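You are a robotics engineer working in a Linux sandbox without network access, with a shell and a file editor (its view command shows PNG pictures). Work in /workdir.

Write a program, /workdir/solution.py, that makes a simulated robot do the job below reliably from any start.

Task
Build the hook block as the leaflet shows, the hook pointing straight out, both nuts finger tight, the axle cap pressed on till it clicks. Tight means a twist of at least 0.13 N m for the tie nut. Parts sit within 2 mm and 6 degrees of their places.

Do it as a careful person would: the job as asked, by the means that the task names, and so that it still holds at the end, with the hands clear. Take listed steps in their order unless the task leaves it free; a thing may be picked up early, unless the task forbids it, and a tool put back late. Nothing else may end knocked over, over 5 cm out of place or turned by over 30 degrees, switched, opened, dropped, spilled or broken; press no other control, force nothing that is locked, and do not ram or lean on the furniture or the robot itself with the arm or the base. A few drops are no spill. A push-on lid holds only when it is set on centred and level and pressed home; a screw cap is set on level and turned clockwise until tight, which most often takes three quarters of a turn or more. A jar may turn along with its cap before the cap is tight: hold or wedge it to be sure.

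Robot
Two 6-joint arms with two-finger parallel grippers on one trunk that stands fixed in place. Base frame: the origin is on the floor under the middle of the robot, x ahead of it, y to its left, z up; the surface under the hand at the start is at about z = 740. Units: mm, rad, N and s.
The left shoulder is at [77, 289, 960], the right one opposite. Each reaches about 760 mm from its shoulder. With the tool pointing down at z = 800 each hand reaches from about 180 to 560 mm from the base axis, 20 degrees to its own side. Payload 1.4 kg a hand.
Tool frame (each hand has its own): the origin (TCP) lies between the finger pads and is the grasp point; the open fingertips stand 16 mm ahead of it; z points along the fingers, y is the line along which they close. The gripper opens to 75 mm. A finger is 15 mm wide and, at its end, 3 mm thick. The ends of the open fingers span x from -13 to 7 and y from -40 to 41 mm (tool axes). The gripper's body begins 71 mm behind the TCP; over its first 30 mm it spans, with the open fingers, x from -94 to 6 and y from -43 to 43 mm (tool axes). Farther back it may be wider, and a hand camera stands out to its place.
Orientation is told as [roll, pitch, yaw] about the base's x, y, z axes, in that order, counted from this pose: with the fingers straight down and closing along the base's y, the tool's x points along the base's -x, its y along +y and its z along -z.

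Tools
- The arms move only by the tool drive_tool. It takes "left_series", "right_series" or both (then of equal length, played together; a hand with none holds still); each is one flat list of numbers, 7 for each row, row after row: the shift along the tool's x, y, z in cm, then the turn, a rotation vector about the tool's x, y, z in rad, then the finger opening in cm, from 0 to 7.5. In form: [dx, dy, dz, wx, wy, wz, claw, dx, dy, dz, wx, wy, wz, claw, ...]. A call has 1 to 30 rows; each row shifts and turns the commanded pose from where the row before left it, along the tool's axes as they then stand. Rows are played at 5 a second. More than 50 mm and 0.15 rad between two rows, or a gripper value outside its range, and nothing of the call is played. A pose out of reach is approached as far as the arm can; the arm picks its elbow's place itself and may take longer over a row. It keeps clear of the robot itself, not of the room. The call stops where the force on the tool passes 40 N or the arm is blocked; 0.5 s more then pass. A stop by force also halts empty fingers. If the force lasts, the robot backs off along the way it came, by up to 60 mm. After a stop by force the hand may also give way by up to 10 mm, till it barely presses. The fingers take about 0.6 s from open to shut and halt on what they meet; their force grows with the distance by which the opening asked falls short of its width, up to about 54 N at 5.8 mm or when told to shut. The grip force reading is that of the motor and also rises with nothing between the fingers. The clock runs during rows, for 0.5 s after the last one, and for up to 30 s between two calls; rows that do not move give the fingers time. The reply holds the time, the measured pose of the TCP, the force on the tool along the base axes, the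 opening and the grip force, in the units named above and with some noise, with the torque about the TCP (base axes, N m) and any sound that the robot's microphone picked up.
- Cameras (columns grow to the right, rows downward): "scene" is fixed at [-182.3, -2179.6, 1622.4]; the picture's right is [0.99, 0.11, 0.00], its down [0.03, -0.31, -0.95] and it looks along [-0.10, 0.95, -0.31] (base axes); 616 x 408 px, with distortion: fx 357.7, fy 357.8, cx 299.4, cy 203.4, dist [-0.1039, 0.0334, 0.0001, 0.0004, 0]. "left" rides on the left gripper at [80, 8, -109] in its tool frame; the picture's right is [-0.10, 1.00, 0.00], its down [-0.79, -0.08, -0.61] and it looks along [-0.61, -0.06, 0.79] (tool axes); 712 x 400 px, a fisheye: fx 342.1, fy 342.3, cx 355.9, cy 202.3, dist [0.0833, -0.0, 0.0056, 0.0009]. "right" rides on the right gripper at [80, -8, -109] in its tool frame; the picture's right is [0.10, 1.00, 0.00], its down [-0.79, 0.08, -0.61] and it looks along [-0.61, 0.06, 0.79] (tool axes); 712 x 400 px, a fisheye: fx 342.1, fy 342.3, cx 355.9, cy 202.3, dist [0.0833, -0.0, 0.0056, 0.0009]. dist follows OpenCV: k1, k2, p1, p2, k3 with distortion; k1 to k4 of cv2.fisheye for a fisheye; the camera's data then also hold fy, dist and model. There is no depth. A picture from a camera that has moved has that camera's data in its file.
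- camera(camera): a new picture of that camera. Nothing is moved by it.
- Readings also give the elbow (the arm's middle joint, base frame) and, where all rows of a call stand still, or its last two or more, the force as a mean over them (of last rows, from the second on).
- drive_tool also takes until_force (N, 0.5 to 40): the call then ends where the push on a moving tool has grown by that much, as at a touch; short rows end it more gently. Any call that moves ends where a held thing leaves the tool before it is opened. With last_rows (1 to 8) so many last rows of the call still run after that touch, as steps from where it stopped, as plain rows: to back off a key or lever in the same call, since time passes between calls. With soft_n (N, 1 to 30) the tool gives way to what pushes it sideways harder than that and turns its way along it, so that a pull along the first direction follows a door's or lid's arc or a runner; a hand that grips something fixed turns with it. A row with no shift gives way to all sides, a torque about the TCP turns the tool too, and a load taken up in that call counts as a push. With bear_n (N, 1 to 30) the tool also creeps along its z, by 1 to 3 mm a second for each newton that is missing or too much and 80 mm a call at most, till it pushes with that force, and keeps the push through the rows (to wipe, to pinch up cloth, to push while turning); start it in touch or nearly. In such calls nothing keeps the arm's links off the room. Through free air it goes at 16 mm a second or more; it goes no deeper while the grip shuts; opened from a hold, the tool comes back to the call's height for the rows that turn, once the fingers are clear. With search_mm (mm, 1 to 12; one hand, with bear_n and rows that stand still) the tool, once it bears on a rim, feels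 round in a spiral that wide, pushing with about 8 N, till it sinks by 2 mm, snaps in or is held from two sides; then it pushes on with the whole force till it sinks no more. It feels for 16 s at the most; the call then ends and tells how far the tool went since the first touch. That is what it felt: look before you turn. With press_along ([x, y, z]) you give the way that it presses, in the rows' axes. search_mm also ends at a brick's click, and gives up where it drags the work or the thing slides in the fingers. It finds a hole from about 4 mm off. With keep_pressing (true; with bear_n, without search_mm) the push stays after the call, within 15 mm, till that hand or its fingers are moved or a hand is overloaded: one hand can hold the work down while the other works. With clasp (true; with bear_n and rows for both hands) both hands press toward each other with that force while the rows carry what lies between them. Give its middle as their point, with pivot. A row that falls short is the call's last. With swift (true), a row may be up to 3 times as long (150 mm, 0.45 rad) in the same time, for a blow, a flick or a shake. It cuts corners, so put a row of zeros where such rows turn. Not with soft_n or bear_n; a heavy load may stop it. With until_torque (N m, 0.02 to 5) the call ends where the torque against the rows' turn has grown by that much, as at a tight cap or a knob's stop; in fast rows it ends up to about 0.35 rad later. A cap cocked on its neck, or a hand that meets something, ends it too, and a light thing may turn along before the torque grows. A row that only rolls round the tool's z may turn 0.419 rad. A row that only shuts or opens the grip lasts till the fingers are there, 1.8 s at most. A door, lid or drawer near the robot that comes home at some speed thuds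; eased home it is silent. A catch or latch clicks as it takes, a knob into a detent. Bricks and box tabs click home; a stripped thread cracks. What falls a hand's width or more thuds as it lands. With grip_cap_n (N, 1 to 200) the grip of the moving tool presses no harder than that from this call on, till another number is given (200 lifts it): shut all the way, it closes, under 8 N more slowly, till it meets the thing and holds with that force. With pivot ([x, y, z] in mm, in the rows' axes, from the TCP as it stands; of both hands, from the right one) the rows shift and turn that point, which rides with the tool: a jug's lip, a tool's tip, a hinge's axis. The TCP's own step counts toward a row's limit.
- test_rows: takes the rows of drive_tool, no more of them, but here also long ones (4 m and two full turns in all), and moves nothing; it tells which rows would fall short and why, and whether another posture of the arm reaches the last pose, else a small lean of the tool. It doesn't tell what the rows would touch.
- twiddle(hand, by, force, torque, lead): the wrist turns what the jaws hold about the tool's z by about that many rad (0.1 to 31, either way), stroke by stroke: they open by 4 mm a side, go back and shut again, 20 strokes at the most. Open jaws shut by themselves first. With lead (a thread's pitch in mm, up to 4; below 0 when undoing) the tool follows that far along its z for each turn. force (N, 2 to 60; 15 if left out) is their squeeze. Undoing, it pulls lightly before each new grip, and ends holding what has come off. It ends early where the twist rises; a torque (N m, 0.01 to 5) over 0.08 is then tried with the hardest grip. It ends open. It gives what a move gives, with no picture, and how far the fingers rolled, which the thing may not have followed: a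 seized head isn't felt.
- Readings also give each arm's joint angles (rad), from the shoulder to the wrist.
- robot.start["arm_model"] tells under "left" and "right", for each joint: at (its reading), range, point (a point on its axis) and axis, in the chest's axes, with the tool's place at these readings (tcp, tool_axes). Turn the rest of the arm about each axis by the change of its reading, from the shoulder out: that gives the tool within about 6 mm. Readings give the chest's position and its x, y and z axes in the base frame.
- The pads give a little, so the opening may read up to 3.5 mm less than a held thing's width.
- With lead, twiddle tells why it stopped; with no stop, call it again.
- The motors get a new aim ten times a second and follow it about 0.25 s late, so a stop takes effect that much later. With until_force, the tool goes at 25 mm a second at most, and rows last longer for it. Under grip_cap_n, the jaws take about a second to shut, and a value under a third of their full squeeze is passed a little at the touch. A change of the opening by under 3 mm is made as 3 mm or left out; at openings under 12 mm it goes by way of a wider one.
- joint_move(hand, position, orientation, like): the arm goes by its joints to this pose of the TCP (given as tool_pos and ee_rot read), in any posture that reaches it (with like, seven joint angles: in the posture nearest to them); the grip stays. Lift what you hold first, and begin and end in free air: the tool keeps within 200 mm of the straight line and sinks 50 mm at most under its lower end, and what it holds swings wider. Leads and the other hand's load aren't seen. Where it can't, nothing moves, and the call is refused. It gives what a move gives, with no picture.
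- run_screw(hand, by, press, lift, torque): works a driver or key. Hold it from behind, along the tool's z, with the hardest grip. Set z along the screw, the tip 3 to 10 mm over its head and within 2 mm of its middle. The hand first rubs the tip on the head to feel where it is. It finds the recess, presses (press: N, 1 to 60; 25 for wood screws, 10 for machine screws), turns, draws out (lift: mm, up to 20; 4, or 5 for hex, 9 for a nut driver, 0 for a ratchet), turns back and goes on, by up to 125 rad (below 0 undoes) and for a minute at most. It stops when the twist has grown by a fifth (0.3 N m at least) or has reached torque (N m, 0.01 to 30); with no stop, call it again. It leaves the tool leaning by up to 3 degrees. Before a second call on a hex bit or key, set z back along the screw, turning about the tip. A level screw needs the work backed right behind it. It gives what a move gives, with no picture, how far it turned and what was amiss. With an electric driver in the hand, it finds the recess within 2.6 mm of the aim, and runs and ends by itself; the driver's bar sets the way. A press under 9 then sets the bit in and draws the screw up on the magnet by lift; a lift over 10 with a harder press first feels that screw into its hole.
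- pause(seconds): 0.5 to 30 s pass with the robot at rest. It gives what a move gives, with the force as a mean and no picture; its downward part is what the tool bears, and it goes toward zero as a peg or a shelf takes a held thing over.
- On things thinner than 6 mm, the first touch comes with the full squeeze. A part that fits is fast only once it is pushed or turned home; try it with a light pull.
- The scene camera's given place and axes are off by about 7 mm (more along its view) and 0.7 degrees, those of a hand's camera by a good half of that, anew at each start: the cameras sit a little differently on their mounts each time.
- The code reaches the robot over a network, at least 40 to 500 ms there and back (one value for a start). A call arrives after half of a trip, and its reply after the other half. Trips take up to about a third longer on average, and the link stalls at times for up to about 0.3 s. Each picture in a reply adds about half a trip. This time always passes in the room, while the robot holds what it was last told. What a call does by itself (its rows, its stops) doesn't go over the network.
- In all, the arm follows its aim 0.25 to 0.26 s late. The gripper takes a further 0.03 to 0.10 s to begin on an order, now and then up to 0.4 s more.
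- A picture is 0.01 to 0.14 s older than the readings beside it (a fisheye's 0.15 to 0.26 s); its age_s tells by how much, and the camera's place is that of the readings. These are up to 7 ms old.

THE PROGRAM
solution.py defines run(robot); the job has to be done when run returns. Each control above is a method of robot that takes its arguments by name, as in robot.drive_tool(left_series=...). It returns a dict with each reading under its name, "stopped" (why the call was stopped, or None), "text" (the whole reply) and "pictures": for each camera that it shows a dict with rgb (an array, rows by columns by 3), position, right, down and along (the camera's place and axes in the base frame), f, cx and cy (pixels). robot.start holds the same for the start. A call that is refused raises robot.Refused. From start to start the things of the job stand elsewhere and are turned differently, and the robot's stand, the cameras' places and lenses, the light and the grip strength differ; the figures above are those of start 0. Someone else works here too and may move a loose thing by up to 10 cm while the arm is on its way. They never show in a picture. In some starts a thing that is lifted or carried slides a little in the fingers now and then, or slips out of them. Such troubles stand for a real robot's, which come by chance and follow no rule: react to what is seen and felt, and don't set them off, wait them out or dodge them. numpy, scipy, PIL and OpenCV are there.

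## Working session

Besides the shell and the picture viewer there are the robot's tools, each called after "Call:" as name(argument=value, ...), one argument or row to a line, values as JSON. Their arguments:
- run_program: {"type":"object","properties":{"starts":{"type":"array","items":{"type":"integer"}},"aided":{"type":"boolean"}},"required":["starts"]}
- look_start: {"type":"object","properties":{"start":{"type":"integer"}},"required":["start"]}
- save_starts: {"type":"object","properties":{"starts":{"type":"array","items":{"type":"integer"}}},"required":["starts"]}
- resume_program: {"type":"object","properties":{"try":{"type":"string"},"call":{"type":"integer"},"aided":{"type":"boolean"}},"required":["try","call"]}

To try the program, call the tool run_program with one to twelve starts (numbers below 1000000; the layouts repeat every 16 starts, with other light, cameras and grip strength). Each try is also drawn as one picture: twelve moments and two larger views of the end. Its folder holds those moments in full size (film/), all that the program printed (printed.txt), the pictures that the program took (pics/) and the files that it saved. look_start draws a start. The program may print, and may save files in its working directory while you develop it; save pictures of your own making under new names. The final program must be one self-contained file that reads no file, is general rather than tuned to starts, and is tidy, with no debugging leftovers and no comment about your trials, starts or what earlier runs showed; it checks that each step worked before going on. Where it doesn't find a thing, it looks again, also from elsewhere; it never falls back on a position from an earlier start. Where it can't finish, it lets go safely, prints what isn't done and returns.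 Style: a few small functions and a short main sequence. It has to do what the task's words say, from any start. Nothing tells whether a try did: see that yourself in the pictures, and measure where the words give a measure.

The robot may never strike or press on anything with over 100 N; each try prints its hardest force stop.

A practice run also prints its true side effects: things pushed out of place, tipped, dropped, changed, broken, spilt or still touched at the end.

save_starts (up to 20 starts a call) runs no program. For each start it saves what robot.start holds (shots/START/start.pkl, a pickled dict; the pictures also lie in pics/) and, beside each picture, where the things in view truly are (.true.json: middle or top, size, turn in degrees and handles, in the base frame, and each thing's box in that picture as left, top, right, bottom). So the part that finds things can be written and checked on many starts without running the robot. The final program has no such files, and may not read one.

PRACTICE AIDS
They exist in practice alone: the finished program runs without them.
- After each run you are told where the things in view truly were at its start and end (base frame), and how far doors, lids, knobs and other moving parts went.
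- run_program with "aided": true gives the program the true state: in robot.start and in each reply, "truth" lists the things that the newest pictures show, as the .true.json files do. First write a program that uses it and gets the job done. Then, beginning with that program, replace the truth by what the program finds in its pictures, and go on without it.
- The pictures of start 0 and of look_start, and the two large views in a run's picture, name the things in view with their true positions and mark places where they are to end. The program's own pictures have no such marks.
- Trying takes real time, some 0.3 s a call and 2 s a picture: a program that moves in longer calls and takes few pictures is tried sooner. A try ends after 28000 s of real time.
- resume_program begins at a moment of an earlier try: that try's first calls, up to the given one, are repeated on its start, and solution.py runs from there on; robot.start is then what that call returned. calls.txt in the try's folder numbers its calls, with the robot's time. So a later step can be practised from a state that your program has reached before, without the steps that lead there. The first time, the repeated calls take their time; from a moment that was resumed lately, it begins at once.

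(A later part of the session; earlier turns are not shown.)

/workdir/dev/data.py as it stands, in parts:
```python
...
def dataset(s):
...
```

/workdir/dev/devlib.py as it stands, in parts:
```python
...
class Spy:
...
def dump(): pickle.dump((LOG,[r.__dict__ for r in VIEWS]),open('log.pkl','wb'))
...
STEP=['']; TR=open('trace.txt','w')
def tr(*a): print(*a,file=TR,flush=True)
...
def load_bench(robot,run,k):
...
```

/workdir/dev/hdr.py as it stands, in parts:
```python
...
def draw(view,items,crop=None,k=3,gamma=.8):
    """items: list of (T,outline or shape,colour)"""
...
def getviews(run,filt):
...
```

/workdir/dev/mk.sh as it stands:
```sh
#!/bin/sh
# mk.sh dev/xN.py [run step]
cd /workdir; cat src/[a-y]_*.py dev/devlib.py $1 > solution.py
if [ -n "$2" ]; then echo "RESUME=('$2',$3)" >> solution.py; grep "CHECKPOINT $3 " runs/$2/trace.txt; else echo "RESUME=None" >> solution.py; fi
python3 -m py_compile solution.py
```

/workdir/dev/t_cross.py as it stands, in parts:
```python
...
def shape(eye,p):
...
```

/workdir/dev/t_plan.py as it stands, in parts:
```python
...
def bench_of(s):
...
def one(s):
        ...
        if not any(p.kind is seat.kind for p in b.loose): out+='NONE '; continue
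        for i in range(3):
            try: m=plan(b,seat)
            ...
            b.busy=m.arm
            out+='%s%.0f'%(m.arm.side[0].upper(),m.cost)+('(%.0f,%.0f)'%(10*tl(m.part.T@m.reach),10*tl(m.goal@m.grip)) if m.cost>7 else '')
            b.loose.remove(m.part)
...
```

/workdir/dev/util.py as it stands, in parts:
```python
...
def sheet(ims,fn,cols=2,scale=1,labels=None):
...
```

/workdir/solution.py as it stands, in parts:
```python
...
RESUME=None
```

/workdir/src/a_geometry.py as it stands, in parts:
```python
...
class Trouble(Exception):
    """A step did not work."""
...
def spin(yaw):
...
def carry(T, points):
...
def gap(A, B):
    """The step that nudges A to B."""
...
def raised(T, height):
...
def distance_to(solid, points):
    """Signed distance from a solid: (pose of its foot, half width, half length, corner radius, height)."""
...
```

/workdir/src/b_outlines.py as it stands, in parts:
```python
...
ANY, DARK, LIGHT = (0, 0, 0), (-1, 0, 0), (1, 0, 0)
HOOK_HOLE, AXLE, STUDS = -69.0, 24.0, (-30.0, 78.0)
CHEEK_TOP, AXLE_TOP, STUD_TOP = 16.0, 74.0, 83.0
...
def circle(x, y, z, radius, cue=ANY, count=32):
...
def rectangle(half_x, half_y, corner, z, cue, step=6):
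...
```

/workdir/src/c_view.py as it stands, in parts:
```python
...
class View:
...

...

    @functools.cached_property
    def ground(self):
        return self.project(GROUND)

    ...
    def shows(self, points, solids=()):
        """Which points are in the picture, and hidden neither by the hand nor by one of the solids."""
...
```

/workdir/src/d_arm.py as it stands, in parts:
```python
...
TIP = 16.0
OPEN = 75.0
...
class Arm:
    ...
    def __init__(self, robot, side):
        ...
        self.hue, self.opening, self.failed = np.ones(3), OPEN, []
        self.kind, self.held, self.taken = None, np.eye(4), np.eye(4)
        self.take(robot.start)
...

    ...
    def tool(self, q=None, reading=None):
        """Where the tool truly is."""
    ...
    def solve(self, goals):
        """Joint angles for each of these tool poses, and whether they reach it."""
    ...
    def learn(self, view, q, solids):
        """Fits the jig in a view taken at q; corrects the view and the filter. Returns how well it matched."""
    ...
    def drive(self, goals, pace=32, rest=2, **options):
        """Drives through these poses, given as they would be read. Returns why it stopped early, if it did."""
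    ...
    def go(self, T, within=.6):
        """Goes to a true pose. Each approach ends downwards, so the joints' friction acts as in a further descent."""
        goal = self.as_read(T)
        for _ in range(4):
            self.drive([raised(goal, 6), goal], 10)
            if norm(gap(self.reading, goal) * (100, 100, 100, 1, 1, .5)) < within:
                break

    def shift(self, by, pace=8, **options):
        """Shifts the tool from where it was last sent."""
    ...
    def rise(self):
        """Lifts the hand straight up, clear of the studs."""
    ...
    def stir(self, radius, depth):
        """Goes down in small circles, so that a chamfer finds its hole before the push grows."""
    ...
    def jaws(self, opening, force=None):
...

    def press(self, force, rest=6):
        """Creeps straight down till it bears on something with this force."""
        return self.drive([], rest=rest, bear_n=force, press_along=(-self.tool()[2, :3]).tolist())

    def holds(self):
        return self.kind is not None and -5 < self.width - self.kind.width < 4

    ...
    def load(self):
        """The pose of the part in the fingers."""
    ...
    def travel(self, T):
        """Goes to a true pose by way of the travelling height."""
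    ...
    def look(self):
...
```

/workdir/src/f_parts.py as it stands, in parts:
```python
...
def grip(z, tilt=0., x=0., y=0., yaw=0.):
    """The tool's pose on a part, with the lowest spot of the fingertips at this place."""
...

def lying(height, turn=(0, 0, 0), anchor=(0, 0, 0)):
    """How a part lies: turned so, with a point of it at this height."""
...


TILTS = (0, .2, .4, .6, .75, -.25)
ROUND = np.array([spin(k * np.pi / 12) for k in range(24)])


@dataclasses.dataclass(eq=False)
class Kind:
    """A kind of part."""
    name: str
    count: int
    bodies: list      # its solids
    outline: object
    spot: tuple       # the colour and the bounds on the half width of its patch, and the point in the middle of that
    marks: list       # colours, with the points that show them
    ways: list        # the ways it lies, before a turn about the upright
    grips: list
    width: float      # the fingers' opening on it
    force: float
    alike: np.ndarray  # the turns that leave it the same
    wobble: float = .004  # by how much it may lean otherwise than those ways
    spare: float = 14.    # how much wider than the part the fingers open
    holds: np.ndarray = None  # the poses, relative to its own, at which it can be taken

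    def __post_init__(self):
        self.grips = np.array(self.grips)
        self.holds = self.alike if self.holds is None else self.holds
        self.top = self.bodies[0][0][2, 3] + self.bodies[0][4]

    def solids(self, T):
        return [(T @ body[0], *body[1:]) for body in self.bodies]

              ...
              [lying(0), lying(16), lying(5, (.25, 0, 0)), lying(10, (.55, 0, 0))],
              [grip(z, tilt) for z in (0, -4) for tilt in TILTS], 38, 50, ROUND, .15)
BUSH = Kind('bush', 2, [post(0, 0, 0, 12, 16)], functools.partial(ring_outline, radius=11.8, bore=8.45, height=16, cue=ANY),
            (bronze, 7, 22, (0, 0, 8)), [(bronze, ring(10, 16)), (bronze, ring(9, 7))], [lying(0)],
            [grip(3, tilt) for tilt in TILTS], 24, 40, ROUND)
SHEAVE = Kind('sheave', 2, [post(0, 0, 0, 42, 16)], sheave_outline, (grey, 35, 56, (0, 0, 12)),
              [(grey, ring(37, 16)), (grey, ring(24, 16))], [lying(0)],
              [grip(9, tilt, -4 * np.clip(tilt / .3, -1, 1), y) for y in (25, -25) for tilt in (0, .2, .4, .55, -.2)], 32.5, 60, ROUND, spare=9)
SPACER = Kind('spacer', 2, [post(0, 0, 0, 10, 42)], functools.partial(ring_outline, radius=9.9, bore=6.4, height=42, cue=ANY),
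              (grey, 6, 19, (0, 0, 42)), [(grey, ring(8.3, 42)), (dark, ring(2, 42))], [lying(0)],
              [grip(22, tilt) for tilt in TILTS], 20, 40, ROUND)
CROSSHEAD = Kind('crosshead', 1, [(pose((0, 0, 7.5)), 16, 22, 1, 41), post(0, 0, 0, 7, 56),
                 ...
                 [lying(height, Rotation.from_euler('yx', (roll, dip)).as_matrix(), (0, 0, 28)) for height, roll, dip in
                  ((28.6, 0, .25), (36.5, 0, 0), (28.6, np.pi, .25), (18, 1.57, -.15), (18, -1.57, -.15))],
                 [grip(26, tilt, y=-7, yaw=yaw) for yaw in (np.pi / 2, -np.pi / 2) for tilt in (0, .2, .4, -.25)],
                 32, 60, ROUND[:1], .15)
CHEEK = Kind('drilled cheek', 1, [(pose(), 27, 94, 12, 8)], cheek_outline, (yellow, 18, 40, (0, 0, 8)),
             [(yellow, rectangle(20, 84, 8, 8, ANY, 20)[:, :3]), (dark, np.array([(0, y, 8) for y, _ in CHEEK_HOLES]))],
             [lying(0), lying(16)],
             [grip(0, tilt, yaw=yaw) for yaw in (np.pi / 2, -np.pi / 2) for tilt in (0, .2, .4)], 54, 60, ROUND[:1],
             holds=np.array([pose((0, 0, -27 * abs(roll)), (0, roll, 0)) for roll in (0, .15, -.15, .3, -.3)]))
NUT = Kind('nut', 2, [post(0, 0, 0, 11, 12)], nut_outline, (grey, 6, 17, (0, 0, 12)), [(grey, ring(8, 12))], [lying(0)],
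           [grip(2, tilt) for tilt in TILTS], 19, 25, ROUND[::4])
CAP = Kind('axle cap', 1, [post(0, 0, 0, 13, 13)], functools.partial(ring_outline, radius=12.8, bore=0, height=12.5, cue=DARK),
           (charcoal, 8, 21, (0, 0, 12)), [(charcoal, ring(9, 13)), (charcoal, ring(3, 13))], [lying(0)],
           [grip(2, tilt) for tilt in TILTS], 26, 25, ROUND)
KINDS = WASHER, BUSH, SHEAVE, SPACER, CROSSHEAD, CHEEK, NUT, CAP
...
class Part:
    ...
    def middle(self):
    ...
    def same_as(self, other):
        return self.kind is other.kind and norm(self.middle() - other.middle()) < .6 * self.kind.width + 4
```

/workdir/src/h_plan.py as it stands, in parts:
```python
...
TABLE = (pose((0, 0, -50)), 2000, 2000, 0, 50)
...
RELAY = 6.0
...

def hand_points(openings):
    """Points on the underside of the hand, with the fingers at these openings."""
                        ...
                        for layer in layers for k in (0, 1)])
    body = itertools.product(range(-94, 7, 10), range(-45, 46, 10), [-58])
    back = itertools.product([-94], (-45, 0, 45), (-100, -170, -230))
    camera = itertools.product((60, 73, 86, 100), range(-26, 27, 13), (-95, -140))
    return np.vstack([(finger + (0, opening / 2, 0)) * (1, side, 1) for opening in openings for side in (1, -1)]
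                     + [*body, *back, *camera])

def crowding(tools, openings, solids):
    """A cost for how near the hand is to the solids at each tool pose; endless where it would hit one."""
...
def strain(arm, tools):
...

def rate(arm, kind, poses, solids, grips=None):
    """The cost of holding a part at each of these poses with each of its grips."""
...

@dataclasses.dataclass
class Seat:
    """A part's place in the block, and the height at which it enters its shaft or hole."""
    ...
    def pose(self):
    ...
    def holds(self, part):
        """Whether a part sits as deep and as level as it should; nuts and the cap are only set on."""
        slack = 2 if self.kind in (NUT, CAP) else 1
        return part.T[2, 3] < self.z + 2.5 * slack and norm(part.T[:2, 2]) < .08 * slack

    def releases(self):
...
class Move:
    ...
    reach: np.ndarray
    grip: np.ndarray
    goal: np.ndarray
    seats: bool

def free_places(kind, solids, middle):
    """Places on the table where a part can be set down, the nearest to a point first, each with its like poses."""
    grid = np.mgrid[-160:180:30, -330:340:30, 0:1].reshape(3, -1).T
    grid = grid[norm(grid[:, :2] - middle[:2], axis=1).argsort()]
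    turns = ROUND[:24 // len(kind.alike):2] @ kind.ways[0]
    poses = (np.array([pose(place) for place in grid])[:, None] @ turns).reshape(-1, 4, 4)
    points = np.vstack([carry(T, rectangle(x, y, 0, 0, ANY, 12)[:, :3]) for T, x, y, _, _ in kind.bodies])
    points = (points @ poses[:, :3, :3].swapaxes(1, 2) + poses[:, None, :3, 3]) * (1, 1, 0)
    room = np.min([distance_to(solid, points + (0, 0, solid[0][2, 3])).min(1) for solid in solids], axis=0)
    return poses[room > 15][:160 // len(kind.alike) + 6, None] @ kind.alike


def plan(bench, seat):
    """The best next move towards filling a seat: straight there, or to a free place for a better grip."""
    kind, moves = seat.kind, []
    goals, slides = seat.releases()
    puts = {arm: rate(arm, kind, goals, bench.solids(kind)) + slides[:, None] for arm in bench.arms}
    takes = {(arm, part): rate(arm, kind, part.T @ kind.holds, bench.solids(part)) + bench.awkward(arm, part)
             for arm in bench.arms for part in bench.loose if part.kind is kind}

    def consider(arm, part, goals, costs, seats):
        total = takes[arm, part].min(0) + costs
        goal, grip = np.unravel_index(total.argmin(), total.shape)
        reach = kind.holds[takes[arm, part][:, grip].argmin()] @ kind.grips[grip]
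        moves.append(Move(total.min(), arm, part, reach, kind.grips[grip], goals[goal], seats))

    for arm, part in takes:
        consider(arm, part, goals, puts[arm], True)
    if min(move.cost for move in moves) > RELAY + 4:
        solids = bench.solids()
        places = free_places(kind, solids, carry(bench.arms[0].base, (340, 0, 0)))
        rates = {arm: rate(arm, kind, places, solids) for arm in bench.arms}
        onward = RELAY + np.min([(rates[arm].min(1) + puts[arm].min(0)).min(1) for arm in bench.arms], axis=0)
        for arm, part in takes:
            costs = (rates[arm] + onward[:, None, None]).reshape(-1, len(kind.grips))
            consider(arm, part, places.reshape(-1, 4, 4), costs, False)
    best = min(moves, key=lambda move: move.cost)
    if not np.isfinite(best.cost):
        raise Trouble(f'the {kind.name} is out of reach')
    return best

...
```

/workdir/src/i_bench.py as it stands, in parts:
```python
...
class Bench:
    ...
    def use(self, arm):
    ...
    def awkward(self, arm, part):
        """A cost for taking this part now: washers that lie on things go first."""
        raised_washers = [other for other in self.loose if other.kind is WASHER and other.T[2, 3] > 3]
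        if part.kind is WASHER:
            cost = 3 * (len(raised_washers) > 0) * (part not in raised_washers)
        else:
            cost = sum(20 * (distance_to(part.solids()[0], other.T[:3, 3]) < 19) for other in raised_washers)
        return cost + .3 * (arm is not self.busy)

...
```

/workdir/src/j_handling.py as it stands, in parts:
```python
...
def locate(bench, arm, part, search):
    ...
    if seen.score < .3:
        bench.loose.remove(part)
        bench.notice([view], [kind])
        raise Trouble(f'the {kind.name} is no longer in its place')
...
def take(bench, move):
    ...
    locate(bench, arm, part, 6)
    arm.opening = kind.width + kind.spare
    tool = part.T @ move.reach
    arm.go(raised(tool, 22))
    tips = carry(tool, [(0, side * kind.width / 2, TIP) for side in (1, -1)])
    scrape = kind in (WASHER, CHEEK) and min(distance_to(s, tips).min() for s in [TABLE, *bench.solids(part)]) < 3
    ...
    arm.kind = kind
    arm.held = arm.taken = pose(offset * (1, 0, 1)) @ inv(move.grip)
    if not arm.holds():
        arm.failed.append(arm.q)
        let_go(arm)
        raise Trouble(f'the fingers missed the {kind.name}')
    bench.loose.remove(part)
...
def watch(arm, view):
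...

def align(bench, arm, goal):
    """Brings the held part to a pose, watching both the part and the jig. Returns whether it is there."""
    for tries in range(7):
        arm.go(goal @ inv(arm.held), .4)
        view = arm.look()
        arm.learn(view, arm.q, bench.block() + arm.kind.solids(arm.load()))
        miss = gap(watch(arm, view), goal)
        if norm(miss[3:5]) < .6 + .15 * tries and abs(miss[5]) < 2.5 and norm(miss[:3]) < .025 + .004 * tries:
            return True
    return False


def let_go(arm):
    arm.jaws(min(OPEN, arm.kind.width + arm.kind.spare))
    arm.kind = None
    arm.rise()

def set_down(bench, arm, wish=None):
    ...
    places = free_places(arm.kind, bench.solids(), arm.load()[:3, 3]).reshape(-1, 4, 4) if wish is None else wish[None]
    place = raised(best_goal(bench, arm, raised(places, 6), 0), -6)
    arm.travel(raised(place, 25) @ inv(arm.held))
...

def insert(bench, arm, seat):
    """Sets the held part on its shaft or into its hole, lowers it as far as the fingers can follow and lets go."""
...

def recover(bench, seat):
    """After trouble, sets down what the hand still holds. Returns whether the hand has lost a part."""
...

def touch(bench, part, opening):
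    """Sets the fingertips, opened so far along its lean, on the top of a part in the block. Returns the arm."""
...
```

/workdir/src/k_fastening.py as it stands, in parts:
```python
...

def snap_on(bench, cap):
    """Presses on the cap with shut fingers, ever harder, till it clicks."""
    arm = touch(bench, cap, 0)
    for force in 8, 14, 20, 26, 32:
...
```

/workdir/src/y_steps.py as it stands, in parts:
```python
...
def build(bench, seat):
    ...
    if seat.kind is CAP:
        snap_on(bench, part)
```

```bash
cd /workdir && cat > dev/t.py <<'E'
exec(open('/workdir/dev/t_plan.py').read().split("if __name__")[0])
ims=[]
for s,name,near in (2,'washer',(138,100)),(3,'cheek',(125,-320)),(8,'bush',(269,220)),(4,'crosshead',(-120,-180)),(4,'spacer',(200,0)),(14,'washer',(130,100)):
    V,T,J=dataset(s); t=min([t for t in T if t['name']==name],key=lambda t:norm(t['at'][:2]-near)); print(s,name,t['centre'],t['at'],t['yaw'],t['tilt'],[ (u['centre'],u['yaw']) for u in T if u['name']=='leaflet'][:1])
    v=min([v for v in V if v.shows(t['at'][None])[0]],key=lambda v:norm(v.T[:3,3]-t['at']))
    ims.append(draw(v,[(pose(t['at']),circle(0,0,0,1,count=4),(255,0,255))],crop=110,k=1.8))
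sheet(ims,'tmp/a.png',3)
b=bench_of(8); a=b.arms[1]; print(a.range.T)
for tilt in (0,.2,.4,.6,.75,.9,1.1,1.3):
    R=np.arange(300,800,5); P=[a.base@pose((77+r,289,750))@grip(0,tilt) for r in R]; q,ok=a.solve(P); print(tilt,R[ok].max(),R[ok&(q[:,2]>.6)].max(),R[ok&(q[:,2]>.85)].max(),q[ok][-1])
E
python3 dev/t.py
```

```text
2 washer [547.0, -22.0, 741.0] [132. 107.   1.] -25.0 0 []
3 cheek [634.0, -401.0, 760.0] [ 119. -322.   20.] -105.0 0 [([859.0, -132.0, 873.0], -86.0)]
8 bush [734.0, 141.0, 748.0] [269. 220.   8.] 32.0 0 [([772.0, -128.0, 873.0], -84.0)]
4 crosshead [360.0, -215.0, 761.0] [-105. -136.   21.] 79.0 90 [([786.0, -195.0, 873.0], -89.0)]
4 spacer [653.0, 3.0, 761.0] [188.  82.  21.] -16.0 0 [([786.0, -195.0, 873.0], -89.0)]
14 washer [635.0, -23.0, 741.0] [170.  56.   1.] -88.0 0 [([811.0, -113.0, 873.0], -83.0)]
[[-2.48 -1.44  0.13 -1.44  0.13 -1.96]
 [ 2.92  1.96  2.95  1.44  3.01  1.96]]
0 470 460 445 [0.01 1.48 0.24 1.41 1.57 0.01]
0.2 515 505 490 [0.01 1.38 0.43 1.12 1.56 0.01]
0.4 565 555 540 [0.01 1.38 0.45 0.9  1.55 0.02]
0.6 615 610 590 [0.01 1.4  0.48 0.66 1.55 0.02]
0.75 650 645 630 [0.01 1.42 0.49 0.46 1.55 0.02]
0.9 685 675 660 [0.01 1.55 0.33 0.35 1.55 0.03]
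1.1 715 710 695 [ 0.01  1.54  0.5  -0.01  1.54  0.03]
1.3 740 730 715 [ 0.01  1.69  0.37 -0.23  1.54  0.04]
```

View /workdir/tmp/a.png

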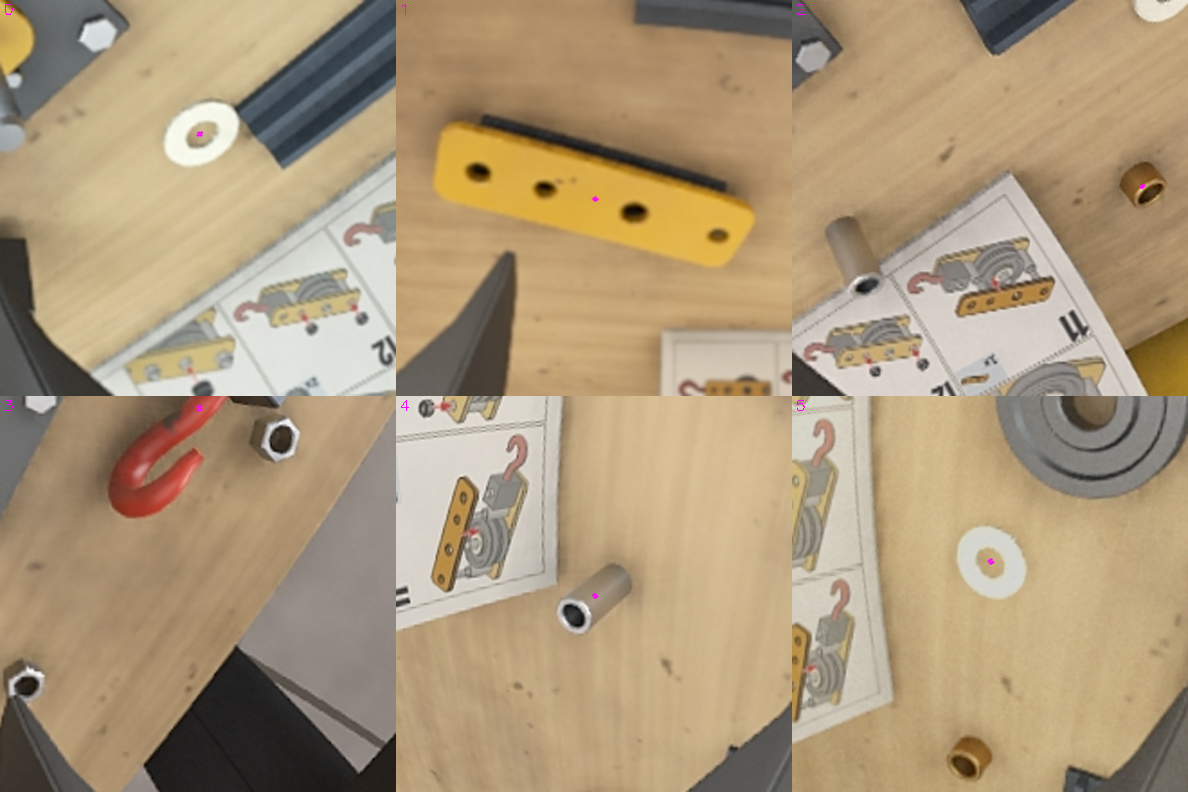

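```bash
cd /workdir && cat > dev/x12.py <<'E'
def run(robot):
    robot=Spy(robot)
    try:
        b=load_bench(robot,*RESUME); a=b.arms[1]; STEP[0]='x'; a.opening=30
        for x,y,yaw,tilt,z0 in (600,520,.4,.6,25),(620,520,.4,.85,40),(640,530,.4,1.05,65),(660,540,.4,1.25,95),(440,520,-1.2,-.6,30),(440,520,-1.2,-.8,45),(440,520,-1.2,-1.0,65):
            T=a.base@pose((x,y,740))@spin(yaw)@grip(z0,tilt); q,ok=a.solve(T); tr(x,y,tilt,ok,q)
            if not ok: continue
            a.travel(raised(T,20)); a.go(T,2); a.press(4,20); a.press(4,8); T=a.tool(); tr('  lowest fingertip %.1f'%carry(T,[(4.3,0,16),(-7.2,0,16)])[:,2].min(),'tool z %.1f'%T[2,3],'up in tool',T[2,:3],'cam %.1f'%carry(T,(80,8,-109))[2]); a.rise()
    except Exception: traceback.print_exc(); tr(traceback.format_exc()[-300:])
    tr('cpu',time.process_time(),rss()); dump()
E
sh dev/mk.sh dev/x12.py 030_start1 0
```

```text
CHECKPOINT 0 call 38
```

Call:
resume_program(
  try="030_start1",
  call=38,
  aided=true,
)

```text
start 1: the program ran to its end; ended at 206 s after 36 calls; force stops 0; side effects: none; picture: runs/031_start1/film.png
truly, at the start (base frame, mm): sheave washer middle [255.0, 136.0, 741.0], turned -10.0 degrees; sheave bush middle [194.0, 50.0, 748.0], turned -8.0 degrees; rope sheave middle [553.0, 241.0, 748.0], turned 135.0 degrees; sheave washer middle [518.0, 375.0, 741.0], turned 115.0 degrees; sheave bush middle [499.0, 91.0, 748.0], turned -110.0 degrees; rope sheave middle [318.0, 276.0, 748.0], turned -62.0 degrees; sheave washer middle [420.0, 139.0, 753.0], turned 96.0 degrees; spacer tube middle [363.0, -197.0, 761.0], turned -89.0 degrees; spacer tube middle [471.0, 13.0, 761.0], turned 60.0 degrees; crosshead with hook middle [273.0, -302.0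, 777.0], turned -66.0 degrees; drilled cheek middle [459.0, -293.0, 760.0], turned -109.0 degrees; tie nut middle [190.0, -401.0, 746.0], turned 155.0 degrees; tie nut middle [254.0, 82.0, 746.0], turned 3.0 degrees; axle cap middle [445.0, -129.0, 746.0], turned -114.0 degrees; studded cheek middle [365.0, -29.0, 786.0], turned -90.0 degrees; long washer rest middle [428.0, 239.0, 748.0], turned -84.0 degrees
truly, at the end (base frame, mm): sheave washer middle [255.0, 136.0, 741.0], turned -10.0 degrees; sheave bush middle [194.0, 50.0, 748.0], turned -8.0 degrees; rope sheave middle [553.0, 241.0, 748.0], turned 135.0 degrees; sheave washer middle [518.0, 375.0, 741.0], turned 115.0 degrees; sheave bush middle [499.0, 91.0, 748.0], turned -110.0 degrees; rope sheave middle [318.0, 276.0, 748.0], turned -62.0 degrees; sheave washer middle [420.0, 139.0, 753.0], turned 96.0 degrees; spacer tube middle [363.0, -197.0, 761.0], turned -89.0 degrees; spacer tube middle [471.0, 13.0, 761.0], turned 60.0 degrees; crosshead with hook middle [273.0, -302.0, 777.0], turned -66.0 degrees; drilled cheek middle [459.0, -293.0, 760.0], turned -109.0 degrees; tie nut middle [190.0, -401.0, 746.0], turned 155.0 degrees; tie nut middle [254.0, 82.0, 746.0], turned 3.0 degrees; axle cap middle [445.0, -129.0, 746.0], turned -114.0 degrees; long washer rest middle [428.0, 239.0, 748.0], turned -84.0 degrees; hook rest middle [261.0, -273.0, 748.0], turned -66.0 degrees
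```

```bash
cd /workdir; grep -v -E "shift|press4" $(ls -d runs/* | tail -1)/trace.txt | cut -c1-200
```

```text
600 520 0.6 True [-0.33  1.06  1.09  0.44  1.63  0.06]
  lowest fingertip -0.7 tool z 14.9 up in tool [-0.57  0.   -0.82] cam 59.6
620 520 0.85 True [-0.31  0.95  1.4   0.    1.66  0.07]
  lowest fingertip 0.2 tool z 14.0 up in tool [-0.75  0.   -0.66] cam 25.6
640 530 1.05 True [-0.31  0.92  1.51 -0.28  1.66  0.05]
  lowest fingertip 12.0 tool z 23.8 up in tool [-0.86 -0.   -0.5 ] cam 9.8
660 540 1.25 True [-0.31  0.92  1.56 -0.54  1.67  0.04]
  lowest fingertip 46.4 tool z 55.6 up in tool [-0.95  0.   -0.32] cam 14.5
440 520 -0.6 True [-0.16  1.02  1.33  0.98  2.19 -1.31]
  lowest fingertip -0.5 tool z 16.7 up in tool [ 0.59 -0.   -0.81] cam 151.9
440 520 -0.8 True [-0.11  1.1   1.23  1.11  2.38 -1.2 ]
  lowest fingertip 15.3 tool z 31.5 up in tool [ 0.73 -0.   -0.69] cam 164.5
440 520 -1.0 True [-0.07  1.21  1.09  1.31  2.55 -1.06]
  lowest fingertip 36.2 tool z 50.8 up in tool [ 0.85 -0.   -0.53] cam 176.5
cpu 0.792471572 ['94668', '94668']
```

```bash
cd /workdir
python3 - <<'E'
s=open('src/f_parts.py').read()
s=s.replace("TILTS = (0, .2, .4, .6, .75, -.25)\n","TILTS = (0, .2, .4, .6, .75, .92, -.25)\n")
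s=s.replace('''def lying(height''','''def end_grip(roll, yaw):
    """A grip on the two end faces of the crosshead, rolled about the hook's shank."""
    return pose((0, 0, 28), (0, roll, 0)) @ grip(8, yaw=yaw)


def either_end(height):
    return np.concatenate([ROUND, ROUND @ pose((0, 0, height), (np.pi, 0, 0))])


def lying(height''')
a=s.index('@dataclasses.dataclass(eq=False)\nclass Kind'); b=s.index('    def solids(self, T):')
s=s[:a]+'''@dataclasses.dataclass(eq=False)
class Kind:
    """A kind of part."""
    name: str
    count: int
    bodies: list      # its solids
    outline: object
    spot: tuple       # the colour and the bounds on the half width of its patch, and the point in the middle of that
    marks: list       # colours, with the points that show them
    ways: list        # the ways it lies, before a turn about the upright
    grips: dict       # for each of the fingers' openings on it, the tool's poses
    force: float
    alike: np.ndarray  # the turns that leave it the same
    wobble: float = .004  # by how much it may lean otherwise than those ways
    spare: float = 14.    # how much wider than the part the fingers open
    holds: np.ndarray = None  # the poses, relative to its own, at which it can be taken
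    stands: int = 1       # in how many of its ways it may be set down

    def __post_init__(self):
        self.widths = [width for width, grips in self.grips.items() for _ in grips]
        self.grips = np.concatenate(list(self.grips.values()))
        self.holds = self.alike if self.holds is None else self.holds
        self.top = self.bodies[0][0][2, 3] + self.bodies[0][4]

'''+s[b:]
s=s.replace("[grip(z, tilt) for z in (0, -4) for tilt in TILTS], 38, 50,","{38: [grip(z, tilt) for z in (0, -4) for tilt in TILTS]}, 50,")
s=s.replace("[grip(3, tilt) for tilt in TILTS], 24, 40, ROUND)","{24: [grip(3, tilt) for tilt in (*TILTS, -.65)]}, 40, ROUND, holds=either_end(16))")
s=s.replace("[grip(9, tilt, -4 * np.clip(tilt / .3, -1, 1), y) for y in (25, -25) for tilt in (0, .2, .4, .55, -.2)], 32.5, 60, ROUND, spare=9)","{32.5: [grip(9, tilt, -4 * np.clip(tilt / .3, -1, 1), y) for y in (25, -25) for tilt in (0, .2, .4, .55, -.2)]},\n              60, ROUND, spare=9)")
s=s.replace("[grip(22, tilt) for tilt in TILTS], 20, 40, ROUND)","{20: [grip(22, tilt) for tilt in (*TILTS, -.65)]}, 40, ROUND, holds=either_end(42))")
s=s.replace("((28.6, 0, .25), (36.5, 0, 0), (28.6, np.pi, .25), (18, 1.57, -.15), (18, -1.57, -.15))]","((28.6, 0, .25), (18, 1.57, -.15), (18, -1.57, -.15), (36.5, 0, 0), (28.6, np.pi, .25))]")
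s=s.replace('''[grip(26, tilt, y=-7, yaw=yaw) for yaw in (np.pi / 2, -np.pi / 2) for tilt in (0, .2, .4, -.25)],
                 32, 60, ROUND[:1], .15)''','''{32: [grip(26, tilt, y=-7, yaw=yaw) for yaw in ACROSS for tilt in (0, .2, .4, .6, -.25)],
                  44: [end_grip(side * roll, yaw) for yaw in (0, np.pi) for side in (1, -1) for roll in (.8, 1.57, 2.35)]},
                 60, ROUND[:1], .15, stands=3)''')
s=s.replace('''[grip(0, tilt, yaw=yaw) for yaw in (np.pi / 2, -np.pi / 2) for tilt in (0, .2, .4)], 54, 60, ROUND[:1],
             holds=np.array([pose((0, 0, -27 * abs(roll)), (0, roll, 0)) for roll in (0, .15, -.15, .3, -.3)]))''','''{54: [grip(0, tilt, yaw=yaw) for yaw in ACROSS for tilt in (0, .2, .4, .6, .75)]}, 60, ROUND[:1], spare=20,
             holds=np.array([spin(yaw) @ pose((0, 0, -27 * abs(roll)), (0, roll, 0)) for roll in (0, .15, -.15, .3, -.3)
                             for yaw in (0, .2, -.2, .4, -.4) if abs(roll) + abs(yaw) < .6]))''')
s=s.replace("[grip(2, tilt) for tilt in TILTS], 19, 25,","{19: [grip(2, tilt) for tilt in TILTS]}, 25,").replace("[grip(2, tilt) for tilt in TILTS], 26, 25,","{26: [grip(2, tilt) for tilt in TILTS]}, 25,")
s=s.replace("ROUND = np.array(","ACROSS = np.pi / 2, -np.pi / 2\nROUND = np.array(")
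s=s.replace(".6 * self.kind.width + 4",".6 * self.kind.widths[0] + 4")
open('src/f_parts.py','w').write(s)

s=open('src/h_plan.py').read()
s=s.replace("def hand_points(openings):","@functools.cache\ndef hand_points(openings):")
s=s.replace("range(-45, 46, 10), [-58])","range(-45, 46, 10), [-55])")
s=s.replace("    camera = itertools.product((60, 73, 86, 100), range(-26, 27, 13), (-95, -140))\n","    camera = [(x, y, z) for x, z in ((60, -92), (73, -94), (86, -98), (94, -112), (102, -126), (102, -145))\n              for y in range(-26, 27, 13)]\n")
a=s.index('def rate('); b=s.index('@dataclasses.dataclass\nclass Seat')
s=s[:a]+'''def rate(arm, kind, poses, solids, held=False):
    """The cost of holding a part at each of these poses with each of its grips, or as it is held now."""
    grips, widths = (inv(arm.held)[None], [arm.span]) if held else (kind.grips, kind.widths)
    tools = poses.reshape(-1, 1, 4, 4) @ grips
    near = norm(tools[..., :3, 3] - carry(arm.base, arm.points[1]), axis=2) < 800
    cost = np.where(near & (tools[..., 2, 2] < -.4), 0., np.inf)
    if np.isfinite(cost).any():
        cost[cost == 0] = strain(arm, tools[cost == 0])
    for k, width in enumerate(widths):
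        possible = np.isfinite(cost[:, k])
        if possible.any():
            cost[possible, k] += crowding(tools[possible, k], (width - 2, width + kind.spare), [TABLE, *solids])
    return cost.reshape(poses.shape[:-2] + (-1,))


'''+s[b:]
s=s.replace('''        slack = 2 if self.kind in (NUT, CAP) else 1
        return part.T[2, 3] < self.z + 2.5 * slack and norm(part.T[:2, 2]) < .08 * slack''','''        slack = 3 if self.kind in (NUT, CAP) else 1
        return part.T[2, 3] < self.z + 1.7 * slack and norm(part.T[:2, 2]) < .06 * slack''')
s=s.replace("    grip: np.ndarray\n    goal","    grip: int\n    goal")
a=s.index('def free_places(')
s=s[:a]+'''def free_places(kind, solids, middle):
    """Poses in which a part can be set down on the table, the nearest to a point first, each with its like poses."""
    grid = np.mgrid[-160:180:40, -340:350:40, 0:1].reshape(3, -1).T
    grid = grid[norm(grid[:, :2] - middle[:2], axis=1).argsort()]
    turns = np.concatenate([ROUND[:24 // len(kind.alike):2] @ way for way in kind.ways[:kind.stands]])
    poses = (np.array([pose(place) for place in grid])[:, None] @ turns).reshape(-1, 4, 4)
    points = np.vstack([carry(T, rectangle(x, y, 0, z, ANY, 12)[:, :3]) for T, x, y, _, top in kind.bodies for z in (0, top)])
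    points = (points @ poses[:, :3, :3].swapaxes(1, 2) + poses[:, None, :3, 3]) * (1, 1, 0)
    room = np.min([distance_to(solid, points + (0, 0, solid[0][2, 3])).min(1) for solid in solids], axis=0)
    return poses[room > 12][:18 * len(turns), None] @ kind.alike


def relays(bench, kind, puts):
    """Free places, and for each arm the cost of setting a part down there with each grip and going on from there."""
    places = free_places(kind, bench.solids(), carry(bench.arms[0].base, (380, 0, 0)))
    rates = {arm: rate(arm, kind, places, bench.solids()) for arm in bench.arms}
    carrying = {arm: puts[arm].min(0) for arm in bench.arms}
    for _ in range(3):
        onward = RELAY + np.min([(rates[arm].min(1) + carrying[arm]).min(1) for arm in bench.arms], axis=0)
        costs = {arm: (rates[arm] + onward[:, None, None]).reshape(-1, len(kind.grips)) for arm in bench.arms}
        carrying = {arm: np.minimum(carrying[arm], costs[arm].min(0)) for arm in bench.arms}
    return places.reshape(-1, 4, 4), costs


def plan(bench, seat):
    """The best next move towards filling a seat: straight there, or to a free place for a better grip."""
    kind, (goals, slides) = seat.kind, seat.releases()
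    puts = {arm: rate(arm, kind, goals, bench.solids(kind)) + slides[:, None] for arm in bench.arms}
    askew = 8 * norm(kind.holds[:, :2, 0] * (0, 1), axis=1, keepdims=True) * (kind is CHEEK)
    takes = {(arm, part): rate(arm, kind, part.T @ kind.holds, bench.solids(part)) + bench.awkward(arm, part) + askew
             for arm in bench.arms for part in bench.loose if part.kind is kind}

    def moves(goals, costs, seats):
        for (arm, part), take in takes.items():
            total = take.min(0) + costs[arm]
            goal, grip = np.unravel_index(total.argmin(), total.shape)
            reach = kind.holds[take[:, grip].argmin()] @ kind.grips[grip]
            yield Move(total.min(), arm, part, reach, grip, goals[goal], seats)

    best = min(moves(goals, puts, True), key=lambda move: move.cost)
    if best.cost > RELAY + 2 + min(take.min() for take in takes.values()):
        best = min(best, *moves(*relays(bench, kind, puts), False), key=lambda move: move.cost)
    if not np.isfinite(best.cost):
        raise Trouble(f'the {kind.name} is out of reach')
    return best


def best_goal(bench, arm, goals, costs=0):
    """The goal that is the easiest to reach, as the part now lies in the fingers."""
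    costs = costs + rate(arm, arm.kind, goals, bench.solids(), held=True)[:, 0]
    if not np.isfinite(costs.min()):
        raise Trouble(f'the {arm.kind.name} lies badly in the fingers')
    return goals[costs.argmin()]
'''
open('src/h_plan.py','w').write(s)

s=open('src/i_bench.py').read()
s=s.replace('''        """A cost for taking this part now: washers that lie on things go first."""''','''        """A cost for taking this part now: washers that lie on things go first, then parts close to the block."""''')
s=s.replace("        return cost + .3 * (arm is not self.busy)","        return cost + .3 * (arm is not self.busy) + min(3, norm(part.T[:2, 3] - (60, AXLE)) / 50)")
s=s.replace("cost = 3 * (len(raised_washers)","cost = 5 * (len(raised_washers)")
open('src/i_bench.py','w').write(s)

s=open('src/d_arm.py').read()
s=s.replace("self.kind, self.held, self.taken = None, np.eye(4), np.eye(4)","self.kind, self.span, self.held, self.taken = None, 0, np.eye(4), np.eye(4)")
s=s.replace("-5 < self.width - self.kind.width < 4","-5 < self.width - self.span < 4")
s=s.replace('''            self.drive([raised(goal, 6), goal], 10)
''','''            if self.drive([raised(goal, 6), goal], 10):
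                raise Trouble('the arm was stopped')
''')
s=s.replace('''    def press(self, force, rest=6):''','''    def press(self, force, rest=6, **options):''').replace("press_along=(-self.tool()[2, :3]).tolist())","press_along=(-self.tool()[2, :3]).tolist(), **options)")
open('src/d_arm.py','w').write(s)

s=open('src/j_handling.py').read()
s=s.replace('''        bench.loose.remove(part)
        bench.notice([view], [kind])''','''        arm.failed.append(arm.q)
        bench.loose.remove(part)
        bench.notice([view], [kind])''')
s=s.replace("    arm.opening = kind.width + kind.spare\n","    arm.span = kind.widths[move.grip]\n    arm.opening = arm.span + kind.spare\n")
s=s.replace("side * kind.width / 2","side * arm.span / 2").replace("@ inv(move.grip)","@ inv(kind.grips[move.grip])")
s=s.replace("arm.jaws(min(OPEN, arm.kind.width + arm.kind.spare))","arm.jaws(arm.span + arm.kind.spare)")
a=s.index('def align('); b=s.index('def let_go(')
s=s[:a]+'''def align(bench, arm, goal):
    """Brings the held part to a pose, watching both it and the jig. Gives up if it slides far in the fingers."""
    planned = arm.held
    for tries in range(8):
        view = arm.look()
        arm.learn(view, arm.q, bench.block() + arm.kind.solids(arm.load()))
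        miss = gap(watch(arm, view), goal)
        if norm(gap(planned, arm.held) * (35, 35, 35, 1, 1, 1)) > 6:
            break
        if norm(miss[3:5]) < .5 + .15 * tries and abs(miss[5]) < 2.5 and norm(miss[:3]) < .02 + .004 * tries:
            return True
        arm.go(goal @ inv(arm.held), .4)
    return False


'''+s[b:]
s=s.replace("best_goal(bench, arm, raised(places, 6), 0)","best_goal(bench, arm, raised(places, 6))")
a=s.index('def insert('); b=s.index('def recover(')
s=s[:a]+'''def enter(arm, seat):
    """Lowers the held part onto its shaft or into its hole, feeling for the way if need be. Returns whether it is in."""
    arm.stir(.7, arm.load()[2, 3] - seat.mouth + 3)
    arm.shift((0, 0, -4), 2)
    for last in False, True:
        T = watch(arm, arm.look())
        if T[2, 3] < seat.mouth - 4 and T[2, 2] > .98:
            return True
        if not last:
            arm.press(7, search_mm=4)
    return False


def insert(bench, arm, seat):
    """Takes the held part to its seat, lowers it as far as the fingers can follow and lets go."""
    for _ in range(4):
        goal = best_goal(bench, arm, *seat.releases())
        entry = raised(goal, seat.mouth - goal[2, 3])
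        arm.travel(raised(entry, 20) @ inv(arm.held))
        if align(bench, arm, raised(entry, 3.5)) and enter(arm, seat):
            arm.shift((0, 0, min(0, goal[2, 3] - arm.load()[2, 3])), 5, until_force=15)
            return let_go(arm)
        arm.rise()
    arm.failed.append(arm.q)
    raise Trouble(f'the {seat.kind.name} did not go on')


'''+s[b:]
a=s.index('def touch(')
s=s[:a]+'''def touch(bench, part, seat, opening):
    """Sets the fingertips, opened so far along its lean, on the top of a part in the block. Returns the arm."""
    lean, top = part.T[:3, 2] * (1, 1, 0), part.T[2, 3] + part.kind.top
    grips = np.array([grip(top + 4 + norm(lean) * opening / 2, tilt, y=seat.y * 0) for tilt in TILTS])
    tools = (pose((0, seat.y, 0)) @ ROUND[:, None] @ grips).reshape(-1, 4, 4)
    others = [solid for solid in bench.solids(part) if solid[0][2, 3] + solid[4] > top + 4]
    room = crowding(raised(tools, -12), (opening,), others) + 25 * norm(np.cross(tools[:, :3, 1], lean), axis=1)
    costs = {arm: strain(arm, tools) + room + .3 * (arm is not bench.busy) for arm in bench.arms}
    arm = bench.use(min(costs, key=lambda arm: costs[arm].min()))
    if not np.isfinite(costs[arm].min()):
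        raise Trouble(f'there is no room to press on the {part.kind.name}')
    tool, arm.opening = tools[costs[arm].argmin()], opening
    arm.travel(raised(tool, max(20, STUD_TOP + TIP + 8 - tool[2, 3])))
    arm.learn(arm.look(), arm.q, bench.block() + part.solids())
    arm.go(tool, 1)
    arm.press(4, 12)
    return arm


def settle(bench, seat):
    """Checks that a part is on its seat, and pushes it home if it sticks. Returns it, or None if it is not there."""
    for force in 20, 26, 32, 32, None:
        part = inspect(bench, seat)
        if part is None or seat.holds(part):
            return part
        if force:
            arm = touch(bench, part, seat, min(44, 1.6 * part.kind.bodies[0][1]))
            arm.press(force / 2, 10)
            arm.press(force, 10)
            arm.rise()
    raise Trouble(f'the {seat.kind.name} sticks above its seat')
'''.replace(", y=seat.y * 0","")
open('src/j_handling.py','w').write(s)
s=open('src/k_fastening.py').read()
s=s.replace("def snap_on(bench, cap):","def snap_on(bench, cap, seat):").replace("touch(bench, cap, 0)","touch(bench, cap, seat, 0)")
open('src/k_fastening.py','w').write(s)
s=open('src/y_steps.py').read()
s=s.replace("snap_on(bench, part)","snap_on(bench, part, seat)")
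open('src/y_steps.py','w').write(s)
s=open('dev/devlib.py').read()
s=s.replace("(m.goal@m.grip)","(m.goal@m.part.kind.grips[m.grip])")
open('dev/devlib.py','w').write(s)
s=open('dev/t_plan.py').read()
s=s.replace("m.goal@m.grip","m.goal@m.part.kind.grips[m.grip]").replace("m.cost>7","m.cost>10").replace("range(3)","range(4)")
open('dev/t_plan.py','w').write(s)
E
time python3 dev/t_plan.py "[2,3,4,8,5,14]"
```

```text
2 J[ 407. -124.] wa:L8 bu:R6 sh:R6 wa:L12(3,3) bu:R6 sh:L7 wa:INF[[545, -24, 740]] sp:R5 sp:R5 cr:R2 ch:R6 nu:R5 [R120,2]nu:R6 [R120,2]ca:R5 cpu 27
3 J[519. -72.] wa:L6 bu:R6 sh:R8 wa:L15(0,0)>R6 bu:R6 sh:L7 wa:L14(0,0)>R6 sp:R6 sp:R9 cr:R4 ch:R10(6,6) nu:R6 [R60,4]nu:R7 [R60,6]ca:R6 cpu 45
4 J[465. -58.] wa:R7 bu:R5 sh:L7 wa:L8 bu:L6 sh:L7 wa:L13(0,0)>R5 sp:R5 sp:NONE cr:R22(1,1)>L15(8,8)>R4 ch:R5 nu:R5 [R120,2]nu:R6 [R60,4]ca:R7 cpu 49
8 J[459. -70.] wa:L8 bu:R6 sh:L7 wa:L8 bu:L11(9,9) sh:L6 wa:L8 sp:R6 sp:L8 cr:R5 ch:R5 nu:R5 [R120,2]nu:R6 [R60,4]ca:R6 cpu 20
5 J[416. -47.] wa:R5 bu:R6 sh:L6 wa:R5 bu:NONE sh:L5 wa:L7 sp:R6 sp:L6 cr:R12(3,2)>R4 ch:R4 nu:R5 [R120,2]nu:R7 [R60,4]ca:R6 cpu 28
14 J[463. -81.] wa:L7 bu:R6 sh:R6 wa:L8 bu:L8 sh:L6 wa:L12(7,8) sp:R6 sp:R6 cr:R4 ch:R6 nu:R5 [R120,2]nu:R6 [R60,4]ca:R5 cpu 20
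real	1m37.225s
user	3m0.274s
sys	0m9.815s
```

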